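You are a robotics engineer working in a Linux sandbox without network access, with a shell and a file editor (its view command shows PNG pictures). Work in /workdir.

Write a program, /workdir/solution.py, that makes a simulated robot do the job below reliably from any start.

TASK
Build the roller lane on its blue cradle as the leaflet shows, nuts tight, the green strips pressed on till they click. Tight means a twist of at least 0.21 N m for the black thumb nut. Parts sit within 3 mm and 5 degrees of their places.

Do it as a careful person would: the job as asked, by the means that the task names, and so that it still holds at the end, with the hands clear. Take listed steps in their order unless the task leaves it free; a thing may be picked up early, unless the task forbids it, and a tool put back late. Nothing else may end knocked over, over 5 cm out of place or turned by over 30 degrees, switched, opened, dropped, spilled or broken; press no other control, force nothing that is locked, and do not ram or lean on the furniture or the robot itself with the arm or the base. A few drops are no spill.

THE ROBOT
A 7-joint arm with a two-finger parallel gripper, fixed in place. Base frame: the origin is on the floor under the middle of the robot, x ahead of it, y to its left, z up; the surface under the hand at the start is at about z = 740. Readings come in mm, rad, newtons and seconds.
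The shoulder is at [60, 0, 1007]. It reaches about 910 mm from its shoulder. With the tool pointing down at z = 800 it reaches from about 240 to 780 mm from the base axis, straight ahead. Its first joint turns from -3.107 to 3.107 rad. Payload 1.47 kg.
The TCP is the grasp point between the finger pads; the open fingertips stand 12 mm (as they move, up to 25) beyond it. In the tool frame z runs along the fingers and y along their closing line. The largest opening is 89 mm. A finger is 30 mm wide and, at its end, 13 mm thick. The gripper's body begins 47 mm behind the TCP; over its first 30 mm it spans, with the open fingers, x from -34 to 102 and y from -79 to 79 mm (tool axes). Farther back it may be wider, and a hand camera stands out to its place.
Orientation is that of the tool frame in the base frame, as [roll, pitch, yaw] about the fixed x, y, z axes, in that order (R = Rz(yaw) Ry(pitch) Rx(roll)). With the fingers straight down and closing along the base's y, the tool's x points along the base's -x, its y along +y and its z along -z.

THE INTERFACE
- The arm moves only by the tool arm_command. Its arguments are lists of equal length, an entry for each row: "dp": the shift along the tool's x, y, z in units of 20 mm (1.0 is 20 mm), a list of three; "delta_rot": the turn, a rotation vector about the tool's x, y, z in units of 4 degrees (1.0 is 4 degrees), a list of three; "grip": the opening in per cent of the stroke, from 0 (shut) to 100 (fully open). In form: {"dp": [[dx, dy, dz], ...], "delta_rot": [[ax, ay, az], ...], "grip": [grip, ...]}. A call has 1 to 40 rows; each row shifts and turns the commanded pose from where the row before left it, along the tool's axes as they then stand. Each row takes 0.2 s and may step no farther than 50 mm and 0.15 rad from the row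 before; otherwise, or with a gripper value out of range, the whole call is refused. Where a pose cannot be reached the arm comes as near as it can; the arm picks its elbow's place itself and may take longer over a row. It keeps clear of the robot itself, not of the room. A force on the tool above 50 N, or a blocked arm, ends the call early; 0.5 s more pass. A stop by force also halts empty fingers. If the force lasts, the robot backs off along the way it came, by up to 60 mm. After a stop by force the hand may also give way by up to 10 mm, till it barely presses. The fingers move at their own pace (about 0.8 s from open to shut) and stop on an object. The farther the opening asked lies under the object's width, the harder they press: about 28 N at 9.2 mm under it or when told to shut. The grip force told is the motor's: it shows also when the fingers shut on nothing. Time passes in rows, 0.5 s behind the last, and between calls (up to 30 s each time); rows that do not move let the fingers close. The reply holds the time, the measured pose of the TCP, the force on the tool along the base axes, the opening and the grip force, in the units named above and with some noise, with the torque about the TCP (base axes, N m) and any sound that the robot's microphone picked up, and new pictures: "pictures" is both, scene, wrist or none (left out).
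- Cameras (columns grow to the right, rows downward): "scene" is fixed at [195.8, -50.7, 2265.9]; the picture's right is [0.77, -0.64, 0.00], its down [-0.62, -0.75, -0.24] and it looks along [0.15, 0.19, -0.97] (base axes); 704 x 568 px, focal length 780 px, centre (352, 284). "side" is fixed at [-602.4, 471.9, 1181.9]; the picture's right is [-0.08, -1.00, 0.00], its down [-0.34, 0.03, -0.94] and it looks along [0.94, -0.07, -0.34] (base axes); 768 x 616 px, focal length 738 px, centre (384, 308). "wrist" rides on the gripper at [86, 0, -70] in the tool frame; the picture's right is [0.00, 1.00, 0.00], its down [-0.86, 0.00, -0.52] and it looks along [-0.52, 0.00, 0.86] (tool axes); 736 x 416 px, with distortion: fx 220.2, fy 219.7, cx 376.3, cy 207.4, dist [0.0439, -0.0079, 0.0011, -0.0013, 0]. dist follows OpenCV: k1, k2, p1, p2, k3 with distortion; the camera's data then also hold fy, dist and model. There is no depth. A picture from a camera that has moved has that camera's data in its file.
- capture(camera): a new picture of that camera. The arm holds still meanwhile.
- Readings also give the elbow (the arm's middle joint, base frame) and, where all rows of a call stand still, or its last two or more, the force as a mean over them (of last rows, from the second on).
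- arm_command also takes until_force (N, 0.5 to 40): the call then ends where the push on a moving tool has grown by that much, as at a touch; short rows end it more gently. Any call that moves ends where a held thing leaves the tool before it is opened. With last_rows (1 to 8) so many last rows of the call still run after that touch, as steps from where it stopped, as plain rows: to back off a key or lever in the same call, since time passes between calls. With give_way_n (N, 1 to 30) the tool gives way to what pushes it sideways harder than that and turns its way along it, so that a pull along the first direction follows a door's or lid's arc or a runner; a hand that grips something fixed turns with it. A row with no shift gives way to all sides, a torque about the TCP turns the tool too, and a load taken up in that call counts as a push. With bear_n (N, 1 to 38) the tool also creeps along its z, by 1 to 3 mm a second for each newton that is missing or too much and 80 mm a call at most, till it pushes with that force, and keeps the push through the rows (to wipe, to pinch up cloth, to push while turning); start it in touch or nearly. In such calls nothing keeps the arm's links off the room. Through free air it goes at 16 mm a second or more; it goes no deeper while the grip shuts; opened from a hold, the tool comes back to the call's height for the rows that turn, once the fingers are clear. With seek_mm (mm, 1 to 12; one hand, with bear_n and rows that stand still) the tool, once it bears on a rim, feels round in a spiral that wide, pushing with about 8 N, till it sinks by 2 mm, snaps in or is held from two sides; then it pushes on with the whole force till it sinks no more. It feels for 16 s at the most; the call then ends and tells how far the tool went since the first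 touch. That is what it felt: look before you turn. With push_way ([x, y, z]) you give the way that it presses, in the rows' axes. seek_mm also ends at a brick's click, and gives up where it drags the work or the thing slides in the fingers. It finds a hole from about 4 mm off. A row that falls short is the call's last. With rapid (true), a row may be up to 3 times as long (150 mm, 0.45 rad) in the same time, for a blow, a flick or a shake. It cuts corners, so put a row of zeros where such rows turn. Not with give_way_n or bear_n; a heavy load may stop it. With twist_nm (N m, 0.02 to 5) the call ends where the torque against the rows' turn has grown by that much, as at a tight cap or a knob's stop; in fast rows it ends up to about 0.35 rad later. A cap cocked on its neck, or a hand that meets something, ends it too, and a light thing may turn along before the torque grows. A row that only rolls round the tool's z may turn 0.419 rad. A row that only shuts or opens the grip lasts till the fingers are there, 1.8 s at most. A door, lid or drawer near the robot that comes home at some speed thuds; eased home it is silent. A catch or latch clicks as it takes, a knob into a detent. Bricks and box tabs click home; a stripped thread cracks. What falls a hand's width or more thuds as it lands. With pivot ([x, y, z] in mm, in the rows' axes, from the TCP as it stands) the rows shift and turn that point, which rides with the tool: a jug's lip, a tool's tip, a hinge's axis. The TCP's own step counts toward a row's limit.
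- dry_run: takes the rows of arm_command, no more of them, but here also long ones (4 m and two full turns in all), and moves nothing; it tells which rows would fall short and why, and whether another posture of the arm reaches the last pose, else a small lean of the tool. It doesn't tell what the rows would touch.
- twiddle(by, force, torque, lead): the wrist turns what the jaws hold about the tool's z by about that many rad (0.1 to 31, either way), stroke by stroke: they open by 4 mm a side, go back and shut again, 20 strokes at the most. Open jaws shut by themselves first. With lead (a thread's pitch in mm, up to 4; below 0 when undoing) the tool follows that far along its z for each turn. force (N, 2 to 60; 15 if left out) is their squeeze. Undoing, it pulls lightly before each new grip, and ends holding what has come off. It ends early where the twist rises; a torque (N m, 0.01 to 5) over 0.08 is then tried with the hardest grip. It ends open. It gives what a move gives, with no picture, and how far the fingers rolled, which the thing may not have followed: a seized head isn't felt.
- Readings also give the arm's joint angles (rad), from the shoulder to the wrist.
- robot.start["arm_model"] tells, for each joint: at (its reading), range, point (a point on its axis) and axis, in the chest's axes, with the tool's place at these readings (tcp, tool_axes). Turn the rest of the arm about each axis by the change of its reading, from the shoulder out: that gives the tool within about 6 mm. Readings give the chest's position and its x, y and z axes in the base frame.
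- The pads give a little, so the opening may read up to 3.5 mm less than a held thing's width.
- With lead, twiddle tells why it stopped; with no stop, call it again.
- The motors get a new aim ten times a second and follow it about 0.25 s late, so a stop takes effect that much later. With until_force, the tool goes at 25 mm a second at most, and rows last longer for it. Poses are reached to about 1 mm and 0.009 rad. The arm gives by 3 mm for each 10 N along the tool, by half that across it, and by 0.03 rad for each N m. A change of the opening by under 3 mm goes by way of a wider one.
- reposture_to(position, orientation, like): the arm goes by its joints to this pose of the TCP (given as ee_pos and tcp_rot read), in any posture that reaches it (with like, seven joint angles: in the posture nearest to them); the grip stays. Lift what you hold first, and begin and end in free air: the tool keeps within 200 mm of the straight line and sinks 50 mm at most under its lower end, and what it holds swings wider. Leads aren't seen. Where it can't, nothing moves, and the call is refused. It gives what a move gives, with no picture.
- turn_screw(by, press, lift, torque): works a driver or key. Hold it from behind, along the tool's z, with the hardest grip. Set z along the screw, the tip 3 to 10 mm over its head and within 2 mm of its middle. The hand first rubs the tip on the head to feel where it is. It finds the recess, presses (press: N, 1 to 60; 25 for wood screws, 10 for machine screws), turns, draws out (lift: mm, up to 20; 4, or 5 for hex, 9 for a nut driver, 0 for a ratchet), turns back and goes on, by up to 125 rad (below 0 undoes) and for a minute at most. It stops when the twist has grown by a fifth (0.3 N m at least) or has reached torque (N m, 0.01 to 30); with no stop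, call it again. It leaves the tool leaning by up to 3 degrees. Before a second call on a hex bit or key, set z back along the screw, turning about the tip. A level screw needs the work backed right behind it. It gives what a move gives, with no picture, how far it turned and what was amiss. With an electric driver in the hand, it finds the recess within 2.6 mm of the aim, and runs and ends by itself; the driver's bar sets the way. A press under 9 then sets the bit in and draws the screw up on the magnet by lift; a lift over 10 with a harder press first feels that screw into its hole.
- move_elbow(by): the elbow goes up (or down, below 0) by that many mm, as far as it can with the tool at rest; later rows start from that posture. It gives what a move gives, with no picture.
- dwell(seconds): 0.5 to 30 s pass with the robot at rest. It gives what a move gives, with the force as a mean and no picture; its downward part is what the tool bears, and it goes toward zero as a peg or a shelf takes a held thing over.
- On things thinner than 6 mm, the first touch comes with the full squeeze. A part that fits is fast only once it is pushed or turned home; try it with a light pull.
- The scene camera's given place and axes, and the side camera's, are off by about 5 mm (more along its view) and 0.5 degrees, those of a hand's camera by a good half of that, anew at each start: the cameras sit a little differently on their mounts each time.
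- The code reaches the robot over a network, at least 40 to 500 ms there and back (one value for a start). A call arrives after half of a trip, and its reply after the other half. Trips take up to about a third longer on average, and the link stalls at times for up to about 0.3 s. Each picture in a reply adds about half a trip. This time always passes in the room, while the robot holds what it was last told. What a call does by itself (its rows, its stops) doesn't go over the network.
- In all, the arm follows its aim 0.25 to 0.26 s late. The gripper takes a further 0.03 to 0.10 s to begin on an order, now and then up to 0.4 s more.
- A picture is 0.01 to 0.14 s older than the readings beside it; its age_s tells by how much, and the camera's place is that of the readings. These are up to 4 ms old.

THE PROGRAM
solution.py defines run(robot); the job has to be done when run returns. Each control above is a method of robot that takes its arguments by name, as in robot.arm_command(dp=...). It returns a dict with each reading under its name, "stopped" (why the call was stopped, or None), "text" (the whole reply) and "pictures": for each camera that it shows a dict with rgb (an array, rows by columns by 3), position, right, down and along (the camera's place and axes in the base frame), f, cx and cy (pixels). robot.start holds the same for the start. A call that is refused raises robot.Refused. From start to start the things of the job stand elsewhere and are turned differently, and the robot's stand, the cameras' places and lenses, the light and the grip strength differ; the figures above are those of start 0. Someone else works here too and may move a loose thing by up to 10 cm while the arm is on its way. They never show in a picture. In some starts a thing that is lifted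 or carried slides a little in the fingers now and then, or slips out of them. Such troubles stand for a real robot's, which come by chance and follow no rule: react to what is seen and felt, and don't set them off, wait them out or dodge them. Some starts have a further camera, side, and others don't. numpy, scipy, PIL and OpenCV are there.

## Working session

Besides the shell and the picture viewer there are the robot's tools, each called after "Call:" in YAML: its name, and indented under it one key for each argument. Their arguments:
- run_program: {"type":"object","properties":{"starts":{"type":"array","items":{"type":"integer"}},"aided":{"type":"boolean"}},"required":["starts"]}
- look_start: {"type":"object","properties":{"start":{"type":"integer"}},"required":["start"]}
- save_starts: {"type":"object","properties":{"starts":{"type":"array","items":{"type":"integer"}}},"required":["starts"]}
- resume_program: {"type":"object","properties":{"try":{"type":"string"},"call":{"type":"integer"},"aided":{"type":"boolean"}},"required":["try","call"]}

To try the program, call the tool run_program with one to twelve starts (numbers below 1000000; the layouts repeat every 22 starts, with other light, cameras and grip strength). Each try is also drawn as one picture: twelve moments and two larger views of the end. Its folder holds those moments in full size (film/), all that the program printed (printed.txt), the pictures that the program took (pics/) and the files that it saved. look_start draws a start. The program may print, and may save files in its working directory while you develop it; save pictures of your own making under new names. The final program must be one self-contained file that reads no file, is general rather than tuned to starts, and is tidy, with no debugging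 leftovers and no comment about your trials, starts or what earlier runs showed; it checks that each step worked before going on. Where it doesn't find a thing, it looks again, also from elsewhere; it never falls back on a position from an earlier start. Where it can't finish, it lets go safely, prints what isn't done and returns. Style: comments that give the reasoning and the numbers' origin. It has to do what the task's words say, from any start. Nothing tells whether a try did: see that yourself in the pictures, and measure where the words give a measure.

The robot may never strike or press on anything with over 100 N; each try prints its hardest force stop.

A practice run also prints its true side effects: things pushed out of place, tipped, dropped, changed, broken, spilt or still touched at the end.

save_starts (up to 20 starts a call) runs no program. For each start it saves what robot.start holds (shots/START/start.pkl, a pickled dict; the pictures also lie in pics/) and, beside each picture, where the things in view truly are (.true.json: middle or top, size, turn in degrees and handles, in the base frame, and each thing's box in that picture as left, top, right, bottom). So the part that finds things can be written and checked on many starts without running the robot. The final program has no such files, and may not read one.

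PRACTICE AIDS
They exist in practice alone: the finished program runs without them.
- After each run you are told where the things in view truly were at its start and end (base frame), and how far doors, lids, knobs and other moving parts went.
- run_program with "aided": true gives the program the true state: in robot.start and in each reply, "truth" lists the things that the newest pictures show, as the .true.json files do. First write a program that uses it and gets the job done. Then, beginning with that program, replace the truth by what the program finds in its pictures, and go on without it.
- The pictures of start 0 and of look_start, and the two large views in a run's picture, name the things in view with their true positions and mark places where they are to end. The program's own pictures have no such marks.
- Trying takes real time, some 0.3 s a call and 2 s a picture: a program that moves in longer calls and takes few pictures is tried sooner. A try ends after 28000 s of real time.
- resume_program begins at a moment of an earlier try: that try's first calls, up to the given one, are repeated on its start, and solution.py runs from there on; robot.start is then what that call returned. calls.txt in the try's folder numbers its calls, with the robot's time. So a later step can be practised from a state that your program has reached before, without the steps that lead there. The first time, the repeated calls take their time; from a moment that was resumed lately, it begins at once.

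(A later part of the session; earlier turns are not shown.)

```bash
cd /workdir && cat src/30_sight.py
```

```text
# ---------------------------------------------------------------- sight

# The bench's log(R/G) and log(B/G) under a light in which white and grey things have none.
BENCH_TINT = np.array([0.28, -0.39])
# The mix of R, G and B in which a coloured thing's outline is sharpest against wood, shade and grey.
CONTRAST = {"blue": (-1, 0, 1), "green": (-1, 1, 0), "red": (1, -1, 0), "yellow": (0, 1, -1)}


class Camera:
    """What is learnt about a camera: how it really sits on its mount, and how it tints the bench."""

    def __init__(self):
        self.mount, self.level = np.zeros(6), 100.0
        self.votes = np.zeros((40, 50))

    def learn_tint(self, a, b, level):
        """The commonest brown that is not in deep shade is the bench's."""
        lit = level > 45
        self.votes += np.histogram2d(a[lit], b[lit], self.votes.shape, ((0.1, 0.7), (-0.85, -0.1)))[0]

    @property
    def tint(self):
        if self.votes.sum() < 3000:
            return BENCH_TINT
        i, j = np.unravel_index(cv2.GaussianBlur(self.votes, (0, 0), 2).argmax(), self.votes.shape)
        return np.array([0.1 + (i + 0.5) * 0.015, -0.85 + (j + 0.5) * 0.015])


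class View:
    """A picture with its camera's place, and with a map (0 to 255) for each colour of the kit."""

    def __init__(self, picture, camera, hand=None):
        self.camera, self.rgb = camera, picture["rgb"]
        axes = np.array([picture["right"], picture["down"], picture["along"]]).T
        self.given = frame(picture["position"], Rotation.from_matrix(axes).as_matrix())
        self.focal = np.array([picture["f"], picture.get("fy", picture["f"])])
        self.centre, self.dist = np.array([picture["cx"], picture["cy"]]), picture.get("dist", np.zeros(5))
        self.open = np.full(self.rgb.shape[:2], 255, np.uint8)
        if hand is not None:
            self._blank(*hand)
        self.maps = self._colours()

    @property
    def pose(self):
        return nudged(self.given, self.camera.mount)

    def _blank(self, shape, T):
        """Leaves out the pixels that show the hand."""
        for corners in shape.corners[:-2]:
            uv = self.project(apply(T, corners), widest=6)
            cv2.fillConvexPoly(self.open, cv2.convexHull(uv[uv[:, 0] > -999].astype(np.int32)), 0)
        self.open[374:] = 0                           # the gripper's body fills the rows from here down
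        self.open = cv2.erode(self.open, np.ones((5, 5)))

    def _colours(self):
        # Ratios of the channels hold in light and shade alike; the 5 tames the grain in dark places.
        rgb = cv2.GaussianBlur(self.rgb.astype(np.float32), (0, 0), 0.6) + 5
        a, b, level = np.log(rgb[..., 0] / rgb[..., 1]), np.log(rgb[..., 2] / rgb[..., 1]), rgb.mean(2)
        if self.given[2, 3] > BENCH + 250:            # from nearer, the tray may outvote the bench
            self.camera.learn_tint(a, b, level)
        cast = self.camera.tint - BENCH_TINT
        a, b = a - cast[0], b - cast[1]
        bench = (np.abs(a - BENCH_TINT[0]) < 0.06) & (np.abs(b - BENCH_TINT[1]) < 0.08)
        if bench.sum() > 5000:
            self.camera.level = np.median(level[bench])
        light = np.log(level / self.camera.level)
        # Each ramp spans the gap between two clusters of these ratios in pictures of the kit.
        green = ramp(a, -0.1, -0.3) * ramp(b, 0.0, -0.12)
        red = ramp(a, 0.55, 0.8) * ramp(a + 1.3 * b, -0.15, 0.1)
        yellow = ramp(b, -0.25, -0.45) * ramp(a + 0.12 * b, 0.1, 0.02) * ramp(a, -0.2, -0.1) * ramp(light, -0.6, -0.3)
        grey = ramp(np.abs(a - b), 0.38, 0.2) * (1 - green)
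        wood = ramp(a - b, 0.22, 0.4) * ramp(a, 0.04, 0.1) * ramp(light, -1.5, -1.0) * (1 - red) * (1 - yellow)
        maps = dict(blue=ramp(b - a, 0.2, 0.45) * ramp(b, 0.05, 0.2), green=green, red=red, yellow=yellow,
                    pale=grey * ramp(light, -0.8, -0.4), wood=wood,
                    dark=np.maximum(grey * ramp(light, 0.5, 0.2), ramp(light, -1.1, -1.5)),
                    tan=wood * ramp(a + 0.72 * b, -0.02, -0.09))
        return {name: (255 * m).astype(np.uint8) for name, m in maps.items()}

    def project(self, points, widest=4.0):
        """Pixel places of points; -9999 for those behind the camera or beyond the lens model's field."""
        Y = apply(inv(self.pose), points)
        depth = np.maximum(Y[..., 2], 1.0)
        x, y = Y[..., 0] / depth, Y[..., 1] / depth
        r = x * x + y * y
        k1, k2, p1, p2 = self.dist[:4]
        g = 1 + k1 * r + k2 * r * r
        uv = np.stack([x * g + 2 * p1 * x * y + p2 * (r + 2 * x * x),
                       y * g + p1 * (r + 2 * y * y) + 2 * p2 * x * y], -1) * self.focal + self.centre
        uv[(r > widest) | (Y[..., 2] < 5)] = -9999
        return uv

    def sharpness(self, point):
        """How well the view shows the place: the more for being near, nothing if it is out of the picture."""
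        uv = self.project(point + 30 * np.vstack([np.eye(3), -np.eye(3)]))
        return self.sample(self.open, uv[None]).mean() / np.linalg.norm(point - self.pose[:3, 3])

    @staticmethod
    def sample(image, uv, how=cv2.INTER_LINEAR):
        return cv2.remap(image, uv.astype(np.float32), None, how)


class Plan:
    """The views laid on top of each other on level planes, over a rectangle of the frame `site`.

    On the plane through a thing all views agree about its outline, whatever their slant."""

    def __init__(self, views, site, xs, ys, cell=3.0):
        self.views, self.site, self.cell = views, site, cell
        self.xy = np.stack(np.meshgrid(np.arange(*xs, cell), np.arange(*ys, cell)), -1)

    def layer(self, height, *colours):
        """The mean of these colours' maps (0 to 1) at that height over the bench; 0 where no view shows it."""
        points = apply(self.site, np.dstack([self.xy, np.full(self.xy.shape[:2], height)]))
        sums, total = 0.0, 1e-9
        for view in self.views:
            uv, ray = view.project(points), view.pose[:3, 3] - points
            # Steep, near views count most: they are sharpest and have least in the way.
            weight = (view.sample(view.open, uv) > 250) * (200 * ray[..., 2] / (ray * ray).sum(2)) ** 4
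            sums = sums + weight * np.array([view.sample(view.maps[c], uv) for c in colours])
            total = total + weight
        return (sums / total / 255).astype(np.float32)

    def footprint(self, shape, T, solids=None):
        mask = np.zeros(self.xy.shape[:2], np.uint8)
        for corners in shape.corners[:solids]:
            uv = (apply(inv(self.site) @ T, corners)[:, :2] - self.xy[0, 0]) / self.cell
            cv2.fillConvexPoly(mask, cv2.convexHull((uv * 16).astype(np.int32)), 1, shift=4)
        return mask

    def candidates(self, shape, rest, height, span, count, taken=(), on_wood=True):
        """Likely poses of a thing that lies as in `rest`, turned by up to `span` degrees.

        They are ranked by its colour inside the outline times bare wood round about: that passes
        over the leaflet's drawings and the parts on the next bench."""
        inside, wood = self.layer(height, shape.colour, "wood")
        around = (1 - inside) * (wood if on_wood else 1)
        for other, T in taken:
            inside[self.footprint(other, T, other.painted[:-1].sum()) > 0] = 0
        half = self.cell * (int((np.linalg.norm(shape.hull, axis=1).max() + 15) / self.cell) + 1)
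        stencil = Plan([], np.eye(4), (-half, half + 1), (-half, half + 1), self.cell)
        best, turn = np.zeros(inside.shape), np.zeros(inside.shape)
        for yaw in range(0, span, 3 if shape.radius > 100 else 9):       # steps that move its ends by 4 mm
            mask = stencil.footprint(shape, spin(2, yaw) @ rest, shape.painted[:-1].sum())
            away = cv2.distanceTransform(1 - mask, cv2.DIST_L2, 3) * self.cell
            score = 1.0
            for image, kernel in ((inside, mask), (around, (away > 3) & (away < 13))):
                score = score * cv2.filter2D(image, -1, np.float32(kernel / kernel.sum()), borderType=cv2.BORDER_CONSTANT)
            best, turn = np.maximum(best, score), np.where(score > best, yaw, turn)
        peaks = np.argwhere((best >= cv2.dilate(best, np.ones((7, 7)))) & (best > 0.2))
        return [(best[i, j], self.site @ shift(*self.xy[i, j]) @ spin(2, turn[i, j]) @ rest)
                for i, j in sorted(peaks, key=lambda ij: -best[tuple(ij)])[:count]]


class Outline:
    """The edge points of a shape at pose T that a view shows, with their outward normals in the picture."""

    def __init__(self, view, shape, T, others=()):
        self.view, self.shape = view, shape
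        eye = view.pose[:3, 3]
        own, tangent, out, rim = shape.seen_edges(apply(inv(T), eye))
        X = apply(T, own)
        uv = view.project(X)
        slope = np.stack([view.project(X + 0.1 * e) - uv for e in np.eye(3)], -1) / 0.1
        along = np.einsum("nij,nj->ni", slope, tangent @ T[:3, :3].T)
        normal = unit(along[:, ::-1] * (1, -1))
        pull = np.einsum("ni,nij->nj", normal, slope)       # pixels along the normal for each mm of shift
        sign = np.where((pull * (out @ T[:3, :3].T)).sum(1) < 0, -1.0, 1.0)[:, None]
        normal, pull = normal * sign, pull * sign
        # An outline in front of more of the same thing does not show in its colour.
        rim[rim] = ~shape.hides(apply(inv(T), eye), apply(inv(T), X + 2.5 * unit(pull) + 60 * unit(X - eye))[rim]) \
            if len(shape.boxes) > 1 else True
        keep = view.sample(view.open, uv[None])[0] > 250 if len(uv) else np.zeros(0, bool)
        for other, B in others:
            if keep.any() and hinders(other, B, eye, shape, T):
                keep[keep] = ~other.hides(apply(inv(B), eye), apply(inv(B), X[keep]), 0.5)
        self.share = (keep & rim).sum() / max(rim.sum(), 1)
        self.scale = view.focal[0] / np.median(np.linalg.norm(X - eye, axis=1))        # pixels for each mm
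        # Two edges that run side by side within 2.6 pixels blur into one, which is neither's place.
        crowded = np.zeros(len(uv), bool)
        i, j = np.flatnonzero(keep)[cKDTree(uv[keep]).query_pairs(6, output_type="ndarray")].T
        apart = np.linalg.norm(np.cross(own[i] - own[j], tangent[i]), axis=1)
        pair = (np.abs(((uv[i] - uv[j]) * normal[i]).sum(1)) < 2.6) & (apart > 1.2) \
            & (np.abs((normal[i] * normal[j]).sum(1)) > 0.9)
        crowded[i[pair]] = crowded[j[pair]] = True
        self.uv, self.normal, self.rim, self.lone = uv[keep], normal[keep], rim[keep], ~crowded[keep]
        self.X, self.pull = X[keep], pull[keep]

    def effect(self, T):
        """How far each point moves along its normal with a shift and a turn of the frame T."""
        pull = self.pull @ T[:3, :3]
        return np.c_[pull, np.cross(apply(inv(T), self.X), pull)]

    def _across(self, image, steps, how=cv2.INTER_LINEAR):
        return self.view.sample(image, self.uv[:, None] + self.normal[:, None] * steps[:, None], how).astype(float)

    def colour_step(self, reach):
        """Where, within `reach` pixels, the thing's colour ends; and how clearly (0 to 1)."""
        side = int(2 * np.clip(2.5 * self.scale, 2, 6))
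        steps = np.arange(-int(2 * reach) - side, int(2 * reach) + side + 1) / 2
        total = np.cumsum(self._across(self.view.maps[self.shape.colour], steps), 1) / 255 / side
        drop = 2 * total[:, side:-side] - total[:, :-2 * side] - total[:, 2 * side:]
        steps = steps[side:-side] + 0.25
        k = (drop * np.exp(-0.3 * (steps / reach) ** 2)).argmax(1)
        clear = drop[np.arange(len(k)), k] * self.rim * (self._across(self.view.open, steps[::2]).min(1) > 250)
        return steps[k], np.clip(clear, 0, 1)

    def sharp_edge(self, reach):
        """Where, within `reach` pixels, the picture changes fastest; and how clearly (0 to 1)."""
        steps = np.arange(-reach - 1, reach + 1.01, 0.25)
        profile, use = self._across(self.view.rgb, steps, cv2.INTER_CUBIC), self.lone
        if self.shape.colour in CONTRAST:
            profile, use = (profile @ CONTRAST[self.shape.colour])[..., None], use & self.rim
        change = gaussian_filter1d(np.linalg.norm(profile[:, 4:] - profile[:, :-4], axis=2), 1.0, axis=1)
        steps, rows = steps[2:-2], np.arange(len(change))
        peak = (change[:, 1:-1] >= change[:, :-2]) & (change[:, 1:-1] >= change[:, 2:])
        k = (peak * change[:, 1:-1] * np.exp(-0.5 * (steps[1:-1] / reach) ** 2)).argmax(1) + 1
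        a, b, c = change[rows, k - 1], change[rows, k], change[rows, k + 1]
        between = np.clip(0.5 * (a - c) / np.minimum(a - 2 * b + c, -1e-6), -1, 1) * 0.25
        return steps[k] + between, ramp(b, 6, 40) * use * peak[rows, k - 1]


def hinders(other, B, eye, shape, T):
    """Whether the ball round the other thing reaches into the cone from the eye to this one."""
    a, b = apply(B, other.middle) - eye, apply(T, shape.middle) - eye
    widths = np.arcsin(np.minimum([other.radius / np.linalg.norm(a), shape.radius / np.linalg.norm(b)], 1))
    return np.arccos(np.clip(unit(a) @ unit(b), -1, 1)) < widths.sum()


def fit(shape, T, views, doubt, about=np.eye(4), others=(), reach=10.0, calibrate=False):
    """The pose near T at which the shape's edges lie on those in the views.

    `doubt` tells how far T may be off, in mm along and degrees about the axes of T @ about.  Edges
    are sought by colour within `reach` mm, then finely.  With `calibrate`, the camera's place on
    its mount is fitted too."""
    spread = np.r_[doubt[:3], np.radians(doubt[3:])]
    moved, camera = np.zeros(6), views[0].camera
    if calibrate:                                     # the task gives about 3 mm and 0.3 degrees
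        spread, moved = np.r_[spread, [3] * 3, [0.005] * 3], np.r_[moved, camera.mount]
    coarse = [r for r in (reach, reach, reach / 2, reach / 4) if r > 2]
    for stage, span in enumerate(coarse + [2.5, 1.5, 1.5]):
        rows = []
        for view in views:
            outline = Outline(view, shape, T, others)
            if outline.rim.sum() >= 8:
                pixels = max(span * outline.scale, 2.0) if stage < len(coarse) else span
                offset, weight = outline.colour_step(pixels) if stage < len(coarse) else outline.sharp_edge(pixels)
                effect = np.c_[outline.effect(T @ about), -outline.effect(view.pose)][:, :len(spread)]
                rows.append(np.c_[effect, offset, weight, np.full(len(offset), pixels)])
        if not rows:
            break
        rows = np.vstack(rows)
        J, (offset, weight, pixels) = rows[:, :-3], rows[:, -3:].T
        d = np.zeros(len(spread))
        for tolerance in (1.0, 0.7, 0.5, 0.35, 0.25, 0.25, 0.25):          # stray edges count less and less
            w = weight / (1 + ((offset - J @ d) / (tolerance * pixels)) ** 2) ** 2 / (0.5 * pixels) ** 2
            d = np.linalg.solve(J.T @ (J * w[:, None]) + np.diag(spread ** -2),
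                                J.T @ (w * offset) - moved / spread ** 2)
        T, moved = nudged(T @ about, d[:6]) @ inv(about), moved + d
        if calibrate:
            camera.mount = moved[6:]
    return T


def match(shape, T, views, others=()):
    """The part of the shape's outline that the views bear out, and the most of it that one of them shows."""
    hits = total = share = 0.0
    for view in views:
        outline = Outline(view, shape, T, others)
        if outline.rim.sum() >= 8:
            offset, clear = outline.colour_step(max(3.0, 3 * outline.scale))
            good = (clear > 0.3) & (np.abs(offset) < max(1.6, 1.5 * outline.scale))
            hits, total = hits + good.sum() * outline.scale ** 2, total + outline.rim.sum() * outline.scale ** 2
            share = max(share, outline.share)
    return hits / max(total, 1e-6), share


def slide_in_fingers(shape, T, pads, view):
    """How a held thing, thought to be at T, has slid between the pads: a motion in the frame `pads`.

    The hand shades it and it hangs over things of its own colour, so this goes by edges alone: of
    all slides along the pads and turns between them, it takes the one that meets the most edge."""
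    outline = Outline(view, shape, T)
    tone = cv2.GaussianBlur(np.log(view.rgb.astype(np.float32) + 20), (0, 0), 0.8)
    slopes = [cv2.Sobel(tone, -1, 1 - k, k, scale=1 / 8) * (view.open[..., None] > 250) for k in (0, 1)]
    points, normal = apply(inv(pads), outline.X[outline.lone]), outline.normal[outline.lone]
    shifts = np.array(list(itertools.product(np.arange(-4, 4.1, 0.5), [0], np.arange(-4, 12.1, 0.5))))
    best = (0.0, np.eye(4))
    for pitch in range(-10, 11) if len(points) else ():
        uv = view.project(apply(pads, apply(spin(1, pitch), points) + shifts[:, None]))
        across = sum(view.sample(slopes[k], uv) * normal[:, k, None] for k in (0, 1))
        edge = np.tanh(np.linalg.norm(across, axis=2) / 0.15).mean(1)
        # One picture cannot tell a slide down from one away from the camera; weight makes it slide down.
        edge -= 0.04 * np.abs(shifts[:, 0]) + 0.004 * np.abs(shifts[:, 2]) + 0.01 * abs(pitch)
        best = max(best, (edge.max(), frame(shifts[edge.argmax()]) @ spin(1, pitch)), key=lambda b: b[0])
    return best[1]
```

```bash
cd /workdir && cat src/40_arm.py src/50_kinds.py
```

```text
# ---------------------------------------------------------------- the arm

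STROKE = 89.0
CAMERA_AT = np.array([86.0, 0.0, -70.0])            # in the tool frame, from the task


class Trouble(Exception):
    """A step did not work out.  It can be tried again after a new look."""


def tip_depth(width):
    """How far the fingertips stand beyond the TCP: they swing on 52.6 mm links, deepest at 20 mm."""
    return 25.2 - 52.6 + np.sqrt(52.6 ** 2 - ((width - 20) / 2) ** 2)


@functools.lru_cache(maxsize=None)
def hand(width):
    """The gripper at that opening: fingers, knuckles and links, then its body and the camera."""
    h, t = width / 2, tip_depth(width)
    return Shape(boxes=mirrored([(-15, 15, h, h + 13, t - 42, t), (-16, 16, h, h + 22, t - 52, t - 34),
                                 (-16, 16, 0.7 * h, 0.6 * h + 36, -60, t - 50)])
                 + [(-38, 38, -56, 56, -220, -47), (38, 106, -30, 30, -130, -54)])


@functools.lru_cache(maxsize=None)
def fingers(width):
    """Points on the last 40 mm of the fingers."""
    skin = hand(width).skin
    return skin[skin[:, 2] > tip_depth(width) - 40]


def hand_down(p, facing, lean=0.0):
    """The tool at p with its fingers down and its camera looking toward `facing` (degrees).

    A lean above 0 tips the fingers toward the camera's side, so that the camera looks more steeply down."""
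    return frame(p) @ spin(2, facing) @ spin(1, 180 + lean)


def pose_of(reply):
    return frame(reply["ee_pos"], Rotation.from_euler("xyz", reply["tcp_rot"]).as_matrix())


def wrapped(degrees):
    return (degrees + 180) % 360 - 180


class Kinematics:
    """The arm with its elbow straight above the line from shoulder to wrist (third joint at 0)."""

    def __init__(self, start):
        model, chest = start["arm_model"], np.array(start["chest position"])
        self.at, self.limits = np.array(model["at"]), np.array(model["range"])
        self.points, self.axes = np.array(model["point"]) + chest, unit(model["axis"])
        self.tool = frame(np.array(model["tcp"]) + chest,
                          Rotation.from_matrix(np.array(model["tool_axes"]).T).as_matrix())
        self.shoulder, self.wrist = self.points[0], apply(inv(self.tool), self.points[5])

    def bearing(self, p):
        return heading(p - self.shoulder)

    def roll(self, T):
        """About where the last joint stands at that pose (degrees): 0 when the camera faces the robot."""
        return wrapped(self.bearing(T[:3, 3]) - heading(T[:3, 1]) - 90)

    def forward(self, q):
        T, points, axes = np.eye(4), [], []
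        turns = Rotation.from_rotvec(self.axes * (q - self.at)[:, None]).as_matrix()
        for point, axis, R in zip(self.points, self.axes, turns):
            points.append(apply(T, point))
            axes.append(T[:3, :3] @ axis)
            T = T @ frame(point - R @ point, R)
        return T @ self.tool, np.array(points), np.array(axes)

    def solve(self, T):
        """Joint angles for a tool pose, or None near a joint's limit or full stretch."""
        # The sixth joint circles the tool's axis, and by the arm model gets 648 mm from the shoulder at most.
        x, y, z = apply(inv(T), self.shoulder)
        if np.hypot(np.hypot(x, y) - np.hypot(*self.wrist[:2]), z - self.wrist[2]) > 646:
            return None
        if np.linalg.norm((apply(T, (0, 0, -150)) - self.shoulder)[:2]) < 200:     # too near the robot's own body
            return None
        q = np.array([np.radians(self.bearing(T[:3, 3])), 0.3, 0, 1.8, 0, 1.0, np.radians(self.roll(T))])
        free = [0, 1, 3, 4, 5, 6]
        for _ in range(20):
            now, points, axes = self.forward(q)
            turn = Rotation.from_matrix(T[:3, :3] @ now[:3, :3].T).as_rotvec()
            error = np.r_[T[:3, 3] - now[:3, 3], 300 * turn]                   # a rad counts as 300 mm
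            if np.linalg.norm(error) < 0.5:
                inside = (q > self.limits[:, 0] + 0.08).all() and (q < self.limits[:, 1] - 0.08).all()
                return q if inside else None
            J = np.vstack([np.cross(axes, now[:3, 3] - points).T, 300 * axes.T])[:, free]
            d = np.linalg.solve(J.T @ J + 30 * np.eye(6), J.T @ error)
            q[free] += d / max(1.0, np.abs(d).max() / 0.4)
        return None

    def reaches(self, T):
        """Whether the arm gets there with turning room left in its last joint."""
        return abs(self.roll(T)) < 135 and self.solve(T) is not None

    def between(self, A, B, step, turn=7.0, roll=None):
        """Poses on the straight way from A to B, turning the way round that the last joint allows."""
        sweep = wrapped(self.bearing(B[:3, 3]) - self.bearing(A[:3, 3]))
        yaw = sweep - self.roll(B) + (self.roll(A) if roll is None else roll + wrapped(self.roll(A) - roll))
        tilt = Rotation.from_matrix((inv(A) @ spin(2, -yaw) @ B)[:3, :3]).as_rotvec()
        n = int(max(distance(A, B) / step, (abs(yaw) + np.degrees(np.linalg.norm(tilt))) / turn)) + 1
        return [frame(A[:3, 3] + t * (B[:3, 3] - A[:3, 3]),
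                      spin(2, t * yaw)[:3, :3] @ A[:3, :3] @ Rotation.from_rotvec(t * tilt).as_matrix())
                for t in np.arange(1, n + 1) / n]


class Arm:
    """Moves in the base frame.  Rows count from the commanded pose, so that is tracked as `aim`."""

    def __init__(self, robot):
        self.robot, self.kin = robot, Kinematics(robot.start)
        self.note(robot.start)
        self.aim, self.opening = self.pose, self.width

    def note(self, reply):
        self.reply, self.pose, self.width = reply, pose_of(reply), reply["width"]
        self.roll = np.degrees(reply["joint angles"][6])

    def rows(self, poses, **how):
        """Runs through the poses, one a row; tells whether the robot ended the move early."""
        for i in range(0, len(poses), 40):
            part = poses[i:i + 40]
            steps = [inv(A) @ B for A, B in zip([self.aim] + part, part)]
            self.note(self.robot.arm_command(
                dp=[(D[:3, 3] / 20).tolist() for D in steps],
                delta_rot=[(Rotation.from_matrix(D[:3, :3]).as_rotvec(degrees=True) / 4).tolist() for D in steps],
                grip=[100 * min(self.opening / STROKE, 1)] * len(steps), **how))
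            if self.reply["stopped"] or distance(self.pose, part[-1]) > 12:
                # The aim is now where the tool got to.  On a straight way down, its line is known exactly.
                straight = "until_force" in how and angle_between(self.aim, part[-1]) < 0.1
                way = unit(part[-1][:3, 3] - self.aim[:3, 3])
                along = way * (way @ (self.pose[:3, 3] - self.aim[:3, 3]))
                self.aim = frame(along) @ self.aim if straight else self.pose
                return True
            self.aim = part[-1]
        return False

    def move(self, T, step=40.0):
        """A move through free air, of `step` mm in each 0.2 s."""
        if self.rows(self.kin.between(self.aim, T, step, roll=self.roll)):
            raise Trouble(f"a move ended early ({self.reply['stopped']})")

    def settle(self, T, step=15.0):
        """Goes to T.  A move lands up to 1 mm off, which the readings show, so it then makes up for that."""
        self.move(T, step)
        for _ in range(3):
            miss = (T[:3, 3] - self.pose[:3, 3]) * (1, 1, 0)
            if np.linalg.norm(miss) < 0.45:
                break
            self.move(frame(0.7 * miss) @ self.aim)

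    def feel(self, dz, force, step=1.0):
        """Goes up or down by dz till the push on the tool has grown by `force`; tells whether it has."""
        return self.rows(self.kin.between(self.aim, lifted(self.aim, dz), step), until_force=force)

    def seek(self, reach):
        """Feels round for a hole under the held part, and pushes it in as far as it goes."""
        self.note(self.robot.arm_command(dp=[[0, 0, 0]] * 3, delta_rot=[[0, 0, 0]] * 3, grip=[0] * 3, bear_n=8,
                                         seek_mm=reach, push_way=(-UP @ self.aim[:3, :3]).tolist()))
        self.aim = self.pose

    def jaws(self, opening):
        self.opening = opening
        self.rows([self.aim])

    def repose(self):
        """Takes the plain posture where the tool stands, which also makes the aim exactly known again."""
        like = self.kin.solve(self.aim)
        if like is not None:
            with contextlib.suppress(self.robot.Refused):
                self.note(self.robot.reposture_to(
                    position=self.aim[:3, 3].tolist(), like=like.tolist(),
                    orientation=Rotation.from_matrix(self.aim[:3, :3]).as_euler("xyz").tolist()))


# ---------------------------------------------------------------- how each part is found and handled

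@dataclasses.dataclass(eq=False)
class Kind:
    name: str
    shape: Shape
    count: int = 1
    rests: tuple = ()          # poses in which it lies still, each with the height of the plane to seek it on
    span: int = 180            # degrees after which its outline from above repeats
    twin: np.ndarray = None    # a turn that leaves that outline the same, though not the thing
    least: float = 0.28        # the least product of plan score and outline match that counts as found
    width: float = 0.0         # its thickness between the pads
    grips: tuple = ()          # (cost, pose of the tool in its frame)
    twists: tuple = ()         # (cost, turn of the tool that the shutting pads take out again, play a side)
    turns: tuple = (0, 180)    # turns about the upright in which it fits its seat
    entry: float = 0.0         # height over its seat at which it first meets the lane
    home: float = 0.0          # stopped higher than this over its seat, it is caught on something
    probes: tuple = ()         # sideways shifts to try when it is caught
    seek: float = 0.0          # how far it may feel round for its hole or stud when it is caught

    def options(self):
        """Every grip with every twist, the cheapest first: cost, number of the grip, twist and opening."""
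        return sorted(((cost + extra, i, twist, round(self.width + 2 * play))
                       for i, (cost, _) in enumerate(self.grips) for extra, twist, play in self.twists),
                      key=lambda option: option[0])


def grips(width, y, lows, xs, pitches, corner=15.0, yaws=(0, 180)):
    """Grips across y with the fingertips' lowest corner at one of the heights `lows`, best first.

    They may be moved along the part by xs and pitched, which reaches farther but holds worse."""
    return [(0.5 * (low - lows[0]) + abs(x) / 16 + abs(pitch) / 10,
             hand_down((x, y, low + corner * abs(np.sin(np.radians(pitch)))), yaw, pitch) @ shift(z=-tip_depth(width)))
            for low, x, pitch, yaw in itertools.product(lows, both_ways(xs), both_ways(pitches), yaws)]


def twists(line, rolls, skews, plays):
    """Turns of the tool about the gripped line and about the upright.  The pads turn the part to suit."""
    return [(abs(roll) / 5 + abs(skew) / 5 + k,
             frame(line) @ spin(2, skew) @ spin(0, roll) @ inv(frame(line)), play + 0.26 * abs(skew) + 0.0035 * skew ** 2)
            for roll, skew, (k, play) in itertools.product(both_ways(rolls), both_ways(skews), enumerate(plays))]


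def both_ways(values):
    return sorted({sign * v for v in values for sign in (1, -1)}, key=abs)


def around(*radii):
    return [(0, 0)] + [(r * np.cos(t), r * np.sin(t)) for r in radii for t in np.arange(6) * np.pi / 3 + r]


def rollers(name, shape, count):
    # The fingertips go 7.7 mm past the axis, which leaves them 3 mm over the bench.  The hubs pass
    # between the rails with 1 mm to spare at each end; else one lands on a slot, 11.5 mm too high.
    # One that lies close along the tray is taken by its end, or with the fingertips over the tray's floor.
    return Kind(name, shape, count, rests=[(shift(z=11), 16), (shift(z=37), 37), (shift(z=56), 56)], width=22,
                grips=grips(22, 0, (-7.7, -5.5), (0, 14, 28), (10, 20, 30, 45))
                + grips(22, 0, (-7.7, -5.5, -3.5, -2), (0, 14, 28, 38, 47), (0,)),
                twists=twists((0, 0, 0), (0, 6, 12, 18), (0, 13, 26, 39), (6, 3.5, 2)),
                entry=18, home=6, probes=[(x, 0) for x in (0, 1, -1, 2, -2, 3.2, -3.2)])


LYING_NUT = shift(-22, 0, 9.4) @ spin(1, 79.6)                    # on the rims of its head and its stem
RAILS = Kind("rail", RAIL, 2, rests=[(np.eye(4), 2)], twin=shift(y=-16) @ spin(2, 180), width=3,
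             grips=grips(3, -29.5, (8,), (0, 40), (0, 10, 20)), twists=twists((0, -29.5, 20), (0, 4, 8), (0,), (9, 4)),
             turns=(0,), entry=19, home=6, probes=around(1.2), seek=3.5)
# A nut slides down its stud to 7.4 mm over the rail, where the thread takes it.
NUTS = Kind("thumb nut", NUT, 4, rests=[(np.eye(4), 37), (LYING_NUT, 15), (shift(z=44) @ spin(1, 180), 7)],
            span=360, width=30, grips=grips(30, 0, (32.5,), (0,), (0, 10, 20, 30, 40), 0, range(0, 360, 30)),
            twists=twists((0, 0, 37), (0,), (0,), (8, 3)), turns=range(0, 360, 30), entry=17, home=12,
            probes=around(1.2), seek=3.5)
WHITES, REDS = rollers("white roller", WHITE_ROLLER, 6), rollers("red roller", RED_ROLLER, 2)
# A strip clicks only within about 3 mm of its place along the rail.
STRIPS = Kind("guide strip", STRIP, 2, rests=[(np.eye(4), 18)], width=10,
              grips=grips(10, 0, (9,), (0, 30, 60), (0, 10, 20)), twists=twists((0, 0, 15), (0, 6), (0,), (8, 4)),
              entry=9, home=7, probes=[(x, 0) for x in (0, 0, 3, -3, 6, -6, 9, -9)])
STOPS = Kind("end stop", STOP, 1, rests=[(shift(z=9), 60)], least=0.15, width=14,
             grips=grips(14, 0, (48,), (0, 20), (0, 15, 30), 0), twists=twists((0, 0, 56), (0,), (0,), (8, 4)),
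             entry=21, home=8, probes=around(1.2), seek=3.5)
CRADLES, HOLDERS = Kind("cradle", CRADLE), Kind("holder", HOLDER)
TRAYS = Kind("tray", TRAY, rests=[(np.eye(4), 9)], least=0.08)
LEAFLETS = Kind("leaflet", LEAFLET, rests=[(LEAFLET_LEAN, 0)], span=360, least=0.18,
                twin=inv(LEAFLET_LEAN) @ shift(y=26) @ spin(2, 180) @ LEAFLET_LEAN)
# Big pale things come first, so that their corners are not taken for rollers.
SOUGHT = [RAILS, LEAFLETS, STRIPS, STOPS, REDS, WHITES, NUTS, TRAYS]

# The leaflet's steps 2 to 7, with each part's seat in the cradle's frame.  The nuts go crosswise.
STEPS = ([(RAILS, spin(2, side) @ shift(0, 79, 16)) for side in (0, 180)]
         + [(NUTS, shift(x, y, 19)) for x, y in STUDS]
         + [(kind, shift(x, 0, 37) @ spin(2, 90)) for x, kind in zip(SLOTS, [WHITES] * 4 + [REDS, WHITES, WHITES, REDS])]
         + [(STRIPS, shift(0, y, 44)) for y in (49.5, -49.5)]
         + [(STOPS, shift(178.6, 0, 7.5) @ spin(2, 90))])
LANE = Shape(boxes=[(-162, 162, -98, 98, 0, 66), (162, 192, -44, 44, 0, 74)])       # the room that it takes up
```

```bash
cd /workdir && cat src/60_bench.py
```

```text
# ---------------------------------------------------------------- what lies where

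SITE = (-660, 680), (-240, 520)                     # the part of the bench about the cradle that is in reach
LEVEL = (20, 20, 0.3, 0.2, 0.2, 10)                 # doubt about a thing that lies flat on the bench
LOOSE = (20, 20, 10, 8, 8, 10)                      # and about one that may lie on something


@dataclasses.dataclass(eq=False)
class Thing:
    kind: Kind
    pose: np.ndarray
    fitted: bool = False                            # it is built in
    put_by: bool = False                            # it lies where the robot has laid it down
    fast: bool = False                              # it has clicked, or has held against a pull

    @property
    def middle(self):
        return apply(self.pose, self.kind.shape.middle)


def at_rest(T, rest):
    """The pose `rest` at the place and heading of T."""
    L = T @ inv(rest)
    return shift(*L[:2, 3], BENCH) @ spin(2, heading(L[:3, 0])) @ rest


def bottom(shape, T):
    return apply(T, shape.hull)[:, 2].min()


class Bench:
    """The things that are known, and the questions that can be asked about them."""

    def __init__(self):
        self.things, self.site, self.plan, self.inland = [], None, None, None

    def shapes(self, but=None):
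        return [(t.kind.shape, t.pose) for t in self.things if t is not but]

    def loose(self, kind=None):
        return [t for t in self.things if t.kind.grips and not t.fitted and kind in (None, t.kind)]

    def missing(self, kind):
        return kind.count - sum(t.kind is kind for t in self.things)

    def room(self, shape, T, but=None, most=6.0):
        """How near the shape at T comes to the bench or to a known thing, up to `most`."""
        return min([bottom(shape, T) - BENCH + 1.5, most] + [gap(shape, T, *other, most) for other in self.shapes(but)])

    def match(self, thing, views):
        return match(thing.kind.shape, thing.pose, views, self.shapes(thing))

    def follow(self, thing, views, reach):
        """The thing as the views show it, if it has at most been pushed about.  One view can tell that."""
        upright = frame(R=thing.pose[:3, :3].T)
        T = fit(thing.kind.shape, thing.pose, views, LEVEL, upright, self.shapes(thing), reach)
        return T, match(thing.kind.shape, T, views, self.shapes(thing))[0]

    def measure(self, thing, views, reach=10.0):
        """The thing's pose as the views show it, and how well they bear that out."""
        shape, others = thing.kind.shape, self.shapes(thing)
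        views = sorted(views, key=lambda v: -v.sharpness(thing.middle))[:4]
        # Its height shows only from two sides.  From one, a shaded flank would pass for a smaller, farther thing.
        if sum(Outline(view, shape, thing.pose, others).share > 0.35 for view in views) < 2:
            return self.follow(thing, views, reach)
        T = fit(shape, thing.pose, views, LOOSE, others=others, reach=reach)
        # Lying flat is by far the likeliest, and a fit that takes it for granted is the more exact.
        for rest, _ in thing.kind.rests:
            level = at_rest(T, rest)
            if distance(level, T) < 2.5 and angle_between(level, T) < 3:
                T = fit(shape, level, views, LEVEL, inv(rest), others, 0)
        return T, match(shape, T, views, others)[0]

    def discover(self, views, xs, ys, anywhere=False):
        """Seeks what is missing in that rectangle of the site; `anywhere` also in odd poses and on the lane."""
        plan = Plan(views, self.site, xs, ys)
        for kind in SOUGHT:
            if not self.missing(kind) or anywhere and not kind.grips:
                continue
            found, outline = [], LEAFLET_FOOT if kind is LEAFLETS else kind.shape
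            taken = [(t.kind.shape, t.pose) for t in self.things if t.kind.shape.colour == outline.colour]
            for rest, height in kind.rests if anywhere else kind.rests[:1]:
                span = 1 if kind is NUTS and abs(rest[2, 2]) > 0.9 else kind.span      # upright, it is round
                for score, T in plan.candidates(outline, rest, height, span, self.missing(kind) + 2, taken, not anywhere):
                    for start in [T] if kind.twin is None else [T, T @ kind.twin]:
                        pose, agreement = self.measure(Thing(kind, start), views)
                        found.append((score * agreement, pose))
            for quality, pose in sorted(found, key=lambda f: -f[0]):
                own = plan.footprint(kind.shape, pose)
                twice = any((own & plan.footprint(kind.shape, t.pose)).sum() > 0.35 * own.sum()
                            for t in self.things if t.kind.shape.colour == kind.shape.colour and t.kind.width == kind.width)
                if quality > kind.least and self.missing(kind) and not twice:
                    self.things.append(Thing(kind, pose))
                    if kind is STOPS and self.missing(HOLDERS):
                        self.things.append(Thing(HOLDERS, pose))

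    def recheck(self, views, near):
        """Forgets the loose things about that point which are in plain view and yet not there."""
        gone = []
        for thing in self.loose():
            if np.linalg.norm(thing.middle - near) < 110 + thing.kind.shape.radius:
                agreement, share = self.match(thing, views)
                if share > 0.6 and agreement < 0.4:
                    thing.pose, agreement = self.measure(thing, views)
                    gone += [thing] if agreement < 0.4 else []
        self.things = [t for t in self.things if t not in gone]
        return gone

    def chart(self, views):
        """Notes how far each spot of the site is from the bench's edges.  Things on the bench count as bench."""
        self.plan = plan = Plan(views, self.site, *SITE, cell=5.0)
        wood, tan = plan.layer(0, "wood", "tan")
        top = np.uint8(cv2.blur(wood - tan, (5, 5)) > 0.4)
        for shape, T in self.shapes():
            top |= cv2.dilate(plan.footprint(shape, T), np.ones((5, 5)))
        top = cv2.morphologyEx(top, cv2.MORPH_CLOSE, np.ones((7, 7)))
        self.inland = cv2.distanceTransform(np.pad(top, 1), cv2.DIST_L2, 3)[1:-1, 1:-1] * plan.cell

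    def free_spots(self, thing, rest, lane, shoulder, count=10):
        """Poses in which the thing can be put by: well on the bench, clear of all else, near the robot."""
        plan, shape, spots = self.plan, thing.kind.shape, []
        taken = plan.footprint(LANE, lane)
        for other in self.shapes(thing):
            taken |= plan.footprint(*other)
        room = np.minimum(cv2.distanceTransform(1 - taken, cv2.DIST_L2, 3) * plan.cell, self.inland - 25)
        half = plan.cell * int(shape.radius / plan.cell + 8)
        stencil = Plan([], np.eye(4), (-half, half + 1), (-half, half + 1), plan.cell)
        away = np.linalg.norm(plan.xy - apply(inv(self.site), shoulder)[:2], axis=2)
        for yaw in range(0, 180, 30):
            clear = cv2.erode(room, stencil.footprint(shape, spin(2, yaw) @ rest), borderValue=0)
            # Laid square to the bench's front edge, a roller cannot roll toward it.
            cost = np.where(clear > 14, np.maximum(away, 450) + 8 * np.maximum(35 - clear, 0) + abs(yaw - 90), np.inf)
            for i, j in np.argwhere((cost <= cv2.erode(cost, np.ones((9, 9)))) & (cost < 900)):
                spots.append((cost[i, j], self.site @ shift(*plan.xy[i, j]) @ spin(2, yaw)))
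        return [T @ spin(2, side) @ rest for _, T in sorted(spots, key=lambda s: s[0])[:count] for side in (0, 180)]
```

```bash
cd /workdir && cat src/70_hand.py
```

```text
# ---------------------------------------------------------------- looking, carrying and gripping

@dataclasses.dataclass
class Grasp:
    cost: float
    tool: np.ndarray           # where the hand shuts
    grip: np.ndarray           # the tool's pose in the part's frame once it has shut
    opening: int
    goal: np.ndarray           # where the part is to go


class Worker:
    """The arm and the hand camera at the bench."""

    def __init__(self, robot):
        self.robot, self.arm, self.bench, self.camera = robot, Arm(robot), Bench(), Camera()
        self.kin, self.cradle = self.arm.kin, None
        self.held, self.grip, self.origin = None, None, None

    # -- getting about

    def bodies(self):
        """The shapes that move with the tool, each with its pose in the tool frame."""
        return [(hand(round(self.arm.width)), np.eye(4))] + ([(self.held.kind.shape, inv(self.grip))] if self.held else [])

    def travel(self, goal):
        """Up, across and down, as low as passes everything: what slips from there does not fall far."""
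        bench, start, bodies = self.bench, self.arm.aim, self.bodies()
        # A held part may have slid down or tipped.  At 50 mm it also passes over a nut that someone has moved.
        margin, lowest = (14, 50) if self.held else (6, 0)
        for over_cradle, height in itertools.product((False, True), range(lowest, 320, 15)):
            A, B = (lifted(T, max(0, BENCH + height - min(bottom(s, T @ D) for s, D in bodies))) for T in (start, goal))
            # Over the cradle there is room to turn even a rail round.
            hub = [frame((*bench.site[:2, 3], T[2, 3]), T[:3, :3]) for T in (A, B)] if over_cradle else []
            stops = [A] + hub + [B]
            way = [T for P, Q in zip(stops, stops[1:]) for T in self.kin.between(P, Q, 15, 4, self.arm.roll)]
            if all(bench.room(s, T @ D, self.held, margin) >= margin for T in way[::-4] + way for s, D in bodies) \
                    and all(self.kin.solve(T) is not None for T in way[::-8]):
                for T in stops + [goal]:
                    if distance(T, self.arm.aim) > 0.2 or angle_between(T, self.arm.aim) > 0.1:
                        self.arm.move(T, 25 if self.held else 40)
                return
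        raise Trouble("there is no clear way")

    def capture(self):
        picture = self.robot.capture(camera="wrist")["pictures"]["wrist"]
        return View(picture, self.camera, (hand(round(self.arm.width)), self.arm.pose))

    def look(self, point, facing, away, side=0.0, leans=(0, 15, 30, 45, -15, -30)):
        """A view, as a list, of the point from `away` mm; empty if the arm gets to no such place."""
        for lean in leans:
            # The fingers fill the picture's lower part, so the point is put 12 degrees over its middle.
            T = hand_down(point, facing, lean) @ frame(away * np.array([0.33, 0, -0.94]) + (0, side, 0) - CAMERA_AT)
            if self.kin.reaches(T) and self.bench.room(hand(round(self.arm.width)), T, most=20) >= 20:
                with contextlib.suppress(Trouble):
                    self.travel(T)
                    return [self.capture()]
        return []

    def toward_robot(self, point):
        return self.kin.bearing(point) + 180

    def look_about(self, point, away):
        """Views of the point from three places in a triangle, so that any edge is seen from two sides."""
        facing = self.toward_robot(point)
        for away in (away, away + 50):
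            views = (self.look(point, facing, away, 0, leans=(38, -22, 50))
                     + self.look(point, facing, away, -0.35 * away) + self.look(point, facing, away, 0.35 * away))
            if len(views) > 1:
                return views
        raise Trouble("the camera does not get there")

    # -- finding things

    def spot_cradle(self, views, near):
        """The cradle's pose if the views show it within 300 mm of that frame, else None."""
        for _, T in Plan(views, near, (-300, 300), (-300, 300)).candidates(CRADLE, np.eye(4), 10, 360, 1):
            T = fit(CRADLE, T, views, LEVEL)
            if match(CRADLE, T, views)[0] > 0.5:
                return T
        return None

    def find_cradle(self):
        """Seeks the cradle in the start's pictures, else from a ring of places, and takes a look at it."""
        start, kin = self.robot.start, self.kin
        views = [View(picture, Camera(), (hand(round(start["width"])), pose_of(start)) if name == "wrist" else None)
                 for name, picture in start["pictures"].items()]
        # Nothing is known yet of what stands on the bench; the leaflet, 264 mm high, is the tallest thing.
        self.arm.move(lifted(self.arm.aim, max(1, BENCH + 310 - self.arm.aim[2, 3])))
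        self.arm.jaws(0)
        self.bench.site = shift(*self.arm.aim[:2, 3], BENCH)
        for bearing in (None, 0, 45, -45, 90):
            if bearing is not None:
                point = apply(shift(*kin.shoulder[:2], BENCH) @ spin(2, bearing), (450, 0, 0))
                views = self.look(point, bearing + 180, 380, leans=(15, 30))
            plan = Plan(views, shift(*kin.shoulder[:2], BENCH), (-400, 800), (-800, 800), 5.0)
            for _, guess in plan.candidates(CRADLE, np.eye(4), 10, 360, 1) if views else ():
                above = self.look(guess[:3, 3], self.toward_robot(guess[:3, 3]), 380, leans=(15, 30, 0))
                T = self.spot_cradle(above, guess) if above else None
                if T is not None:
                    return T
        raise Trouble("the cradle was not found")

    def track_cradle(self, views):
        """The cradle stands loose: it creeps as parts go on, and someone may move it.  What is on it goes along."""
        bench, cradle = self.bench, self.cradle
        T, agreement = bench.follow(cradle, views, 4)
        if agreement < 0.4:
            views = self.look_about(cradle.middle, 290)
            T, agreement = bench.follow(cradle, views, 10)
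            T = T if agreement >= 0.4 else self.spot_cradle(views, cradle.pose)
        if T is None:
            raise Trouble("the cradle was not found")
        motion = T @ inv(cradle.pose)
        for thing in bench.things:
            if thing.fitted:
                thing.pose = motion @ thing.pose

    def overview(self):
        """Views of the whole bench from high up, which keeps the hand over the leaflet."""
        views = []
        for x, y in ((-380, 0), (-380, 210), (0, 190), (380, 210), (380, 0), (0, 0)):
            point = apply(self.bench.site, (x, y, 0))
            for nearer in (0, 80, 160):
                aim = point + nearer * unit((self.kin.shoulder - point) * (1, 1, 0))
                view = self.look(aim, self.toward_robot(aim), 375, leans=(18, 30, 0))
                views += view
                if view:
                    break
        return views

    def survey(self):
        """Finds the cradle, sets the hand camera right by it, and finds all the other things."""
        bench, cradle = self.bench, self.find_cradle()
        bench.site = cradle if apply(inv(cradle), self.kin.shoulder)[1] < 0 else cradle @ spin(2, 180)
        self.arm.repose()
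        views = self.overview()
        # Seen from all round, an error of the camera's mount shows apart from the cradle's own place.
        point = apply(cradle, (20, 0, 16))
        for turn, lean in ((-125, 0), (-65, 25), (0, -10), (65, 25), (125, 0)):
            views += self.look(point, self.toward_robot(point) + turn, 215, leans=(lean, 10))
        cradle = fit(CRADLE, fit(CRADLE, cradle, views, LEVEL), views, LEVEL, reach=5, calibrate=True)
        if min(match(CRADLE, cradle, [view])[0] for view in views[-5:]) < 0.5:
            self.camera.mount = np.zeros(6)
            raise Trouble("the cradle did not stay in its place")
        self.cradle = Thing(CRADLES, cradle, fitted=True)
        bench.things.append(self.cradle)
        bench.discover(views, *SITE)
        bench.chart(views)

    def search(self, near=None):
        """Looks for what is missing: about the place where it was last known, then all over the bench."""
        bench = self.bench
        self.arm.jaws(0)
        for point in ([] if near is None else [near]) + [None]:
            views = self.overview() if point is None else self.look_about(np.r_[point[:2], BENCH], 270)
            area = SITE if point is None else [(c - 300, c + 300) for c in apply(inv(bench.site), point)[:2]]
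            for anywhere in (False, True):
                bench.discover(views, *area, anywhere)
                if not any(bench.missing(kind) for kind in SOUGHT if kind.grips):
                    return

    def lose(self, thing, why):
        """Forgets where a thing was and seeks it; the step then starts afresh."""
        self.bench.things.remove(thing)
        self.search(thing.middle)
        raise Trouble(f"the {thing.kind.name} {why}")

    # -- picking up

    def plan(self, thing, goals, worst=np.inf):
        """The best grasp with which the thing can be taken from where it lies to one of the goals, or None."""
        kind, bench, kin = thing.kind, self.bench, self.kin
        near = [(shape, inv(T)) for shape, T in bench.shapes(thing) if gap(shape, T, kind.shape, thing.pose, 45) < 45]
        lies = bench.room(kind.shape, lifted(thing.pose, 2), thing, 0)

        def room(opening, T):
            return min(bench.room(hand(opening), lifted(T, dz), thing) for dz in (0, 12, 30))

        @functools.lru_cache(maxsize=None)
        def goal_for(i):
            grip = kind.grips[i][1]
            for goal in sorted(goals, key=lambda goal: abs(kin.roll(goal @ grip)) // 45):
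                T = goal @ grip
                if T[2, 2] < -0.6 and kin.reaches(T) and room(round(kind.width + 6), T) > 0.5:
                    return goal
            return None

        best = None
        for cost, i, twist, opening in kind.options:
            if cost >= worst:
                break
            tool = thing.pose @ twist @ kind.grips[i][1]
            cost += abs(kin.roll(tool)) / 100
            # The quick tests come first.  The tool may lean by 53 degrees at most.
            if cost >= worst or tool[2, 2] > -0.6 or bottom(hand(opening), tool) < BENCH + 0.5 \
                    or any(shape.gap(apply(D @ tool, fingers(opening)), 1) < 0.5 for shape, D in near) \
                    or goal_for(i) is None or not kin.reaches(tool) or not kin.reaches(lifted(tool, 60)):
                continue
            spare = min(room(opening, tool), bench.room(hand(round(kind.width)), tool, thing))
            # A part that the pads turn must have room for that.
            cost += 2 * max(3.5 - spare, 0) + max(lies - bench.room(kind.shape, lifted(thing.pose @ twist, 2), thing, 0), 0)
            if spare > 0.5 and cost < worst and gap(hand(opening), tool, kind.shape, thing.pose) > 0.5:
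                best, worst = Grasp(cost, tool, kind.grips[i][1], opening, goal_for(i)), cost
        return best

    def hover(self, thing, grasp):
        """How far over the grasp the open fingers are clear of the thing's top."""
        return apply(thing.pose, thing.kind.shape.hull)[:, 2].max() + 10 - bottom(hand(grasp.opening), grasp.tool)

    def approach(self, thing, goals, worst):
        """Measures the thing anew and brings the open hand over it.  Tells the grasp, if there is one."""
        arm, bench, kind = self.arm, self.bench, thing.kind
        arm.jaws(round(kind.width + 12))
        views = self.look_about(thing.middle, 175 + 0.3 * kind.shape.radius)
        arm.repose()
        pose, agreement = bench.measure(thing, views)
        if agreement < 0.35:
            self.lose(thing, "was not where it had been")
        thing.pose = pose
        if bench.recheck(views, thing.middle):
            self.search(thing.middle)
        grasp = self.plan(thing, goals, worst)
        if grasp is None:
            return None
        arm.jaws(grasp.opening)
        self.travel(lifted(grasp.tool, self.hover(thing, grasp)))
        # Someone may have moved it while the hand was on its way.
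        views.append(self.capture())
        seen, agreement = bench.follow(thing, views[-1:], 15)
        if agreement < 0.25 or distance(seen, pose) > 5 or angle_between(seen, pose) > 5:
            self.lose(thing, "was not under the hand")
        thing.pose = bench.measure(thing, views, 4)[0]
        grasp.tool = thing.pose @ inv(pose) @ grasp.tool
        return grasp

    def pick(self, thing, goals, worst=np.inf):
        """Takes the thing up so that it can go to one of the goals, and tells which; None if no grasp allows that."""
        arm, kind, grasp = self.arm, thing.kind, self.approach(thing, goals, worst)
        if grasp is None:
            return None
        rise = self.hover(thing, grasp)
        arm.settle(lifted(grasp.tool, rise - 6))
        if arm.feel(6 - rise, 6, 2.5) and arm.pose[2, 3] > grasp.tool[2, 3] + 2.5:
            arm.move(lifted(arm.aim, rise), 10)
            raise Trouble(f"the fingers met something on the way down to the {kind.name}")
        arm.jaws(0)
        # The pads centre the part and square it to them; along them it stays as it lay.
        slack = (inv(grasp.tool) @ arm.pose)[:3, 3]
        self.held, self.grip, self.origin = thing, grasp.grip @ shift(slack[0], 0, slack[2]), thing.pose
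        self.check_hold()
        # Straight out of its holder or notch.  No part weighs over 3 N, so one that pulls back is fast.
        if arm.feel(45 if kind is STOPS else 20, 9, 5) and self.holds():
            thing.fast = True
            self.let_go()
            raise Trouble(f"the {kind.name} is held fast")
        self.check_hold()
        return grasp.goal

    def holds(self):
        # The pads give, so the opening reads up to 3.5 mm less than the part's width.
        return max(self.held.kind.width - 4, 1.5) < self.arm.width < self.held.kind.width + 2.5

    def check_hold(self):
        self.held.pose = self.arm.pose @ inv(self.grip)
        if not self.holds():
            raise Trouble(f"the {self.held.kind.name} is not in the fingers")

    def carry(self, goal, height):
        """Brings the held part over its goal, and sees there how it sits in the fingers by now."""
        self.travel(lifted(goal, height) @ self.grip)
        self.check_hold()
        view = self.capture()
        slide = slide_in_fingers(self.held.kind.shape, self.held.pose, self.arm.pose @ shift(z=17), view)
        if np.linalg.norm(slide[:3, 3]) > 1.6 or angle_between(slide, np.eye(4)) > 2.5:        # less is noise
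            self.grip = self.grip @ shift(z=17) @ inv(slide) @ shift(z=-17)
        return view

    def let_go(self):
        """Opens just enough to free the part, and draws the fingers up."""
        thing, self.held = self.held, None
        thing.pose = self.arm.pose @ inv(self.grip)
        self.arm.jaws(round(thing.kind.width + 6))
        self.arm.move(lifted(self.arm.aim, 30), 8)

    def put_down(self, goal):
        """Sets the held part down by feel."""
        height = 35 if self.held.kind is STOPS else 20                     # clear of its holder or of a notch
        self.carry(goal, height)
        self.arm.settle(lifted(goal, height - 4) @ self.grip)
        self.arm.feel(-height - 2, 4, 2)
        self.check_hold()
        self.let_go()

    def put_by(self, thing):
        """Moves a thing to a free spot near the robot."""
        for rest, _ in thing.kind.rests[:2 if thing.kind is NUTS else 1]:    # a nut on its head is laid down first
            goal = self.pick(thing, self.bench.free_spots(thing, rest, self.cradle.pose, self.kin.shoulder))
            if goal is not None:
                thing.put_by = True
                return self.put_down(goal)
        raise Trouble(f"there is no grasp for the {thing.kind.name}")

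    def empty_hand(self):
        """After a mishap: puts a part back where it was taken from, or seeks the one that was lost."""
        thing = self.held
        if thing is not None and self.holds():
            self.put_down(self.origin)
        elif thing is not None:
            self.let_go()
            self.bench.things.remove(thing)
            self.search(thing.middle)
```

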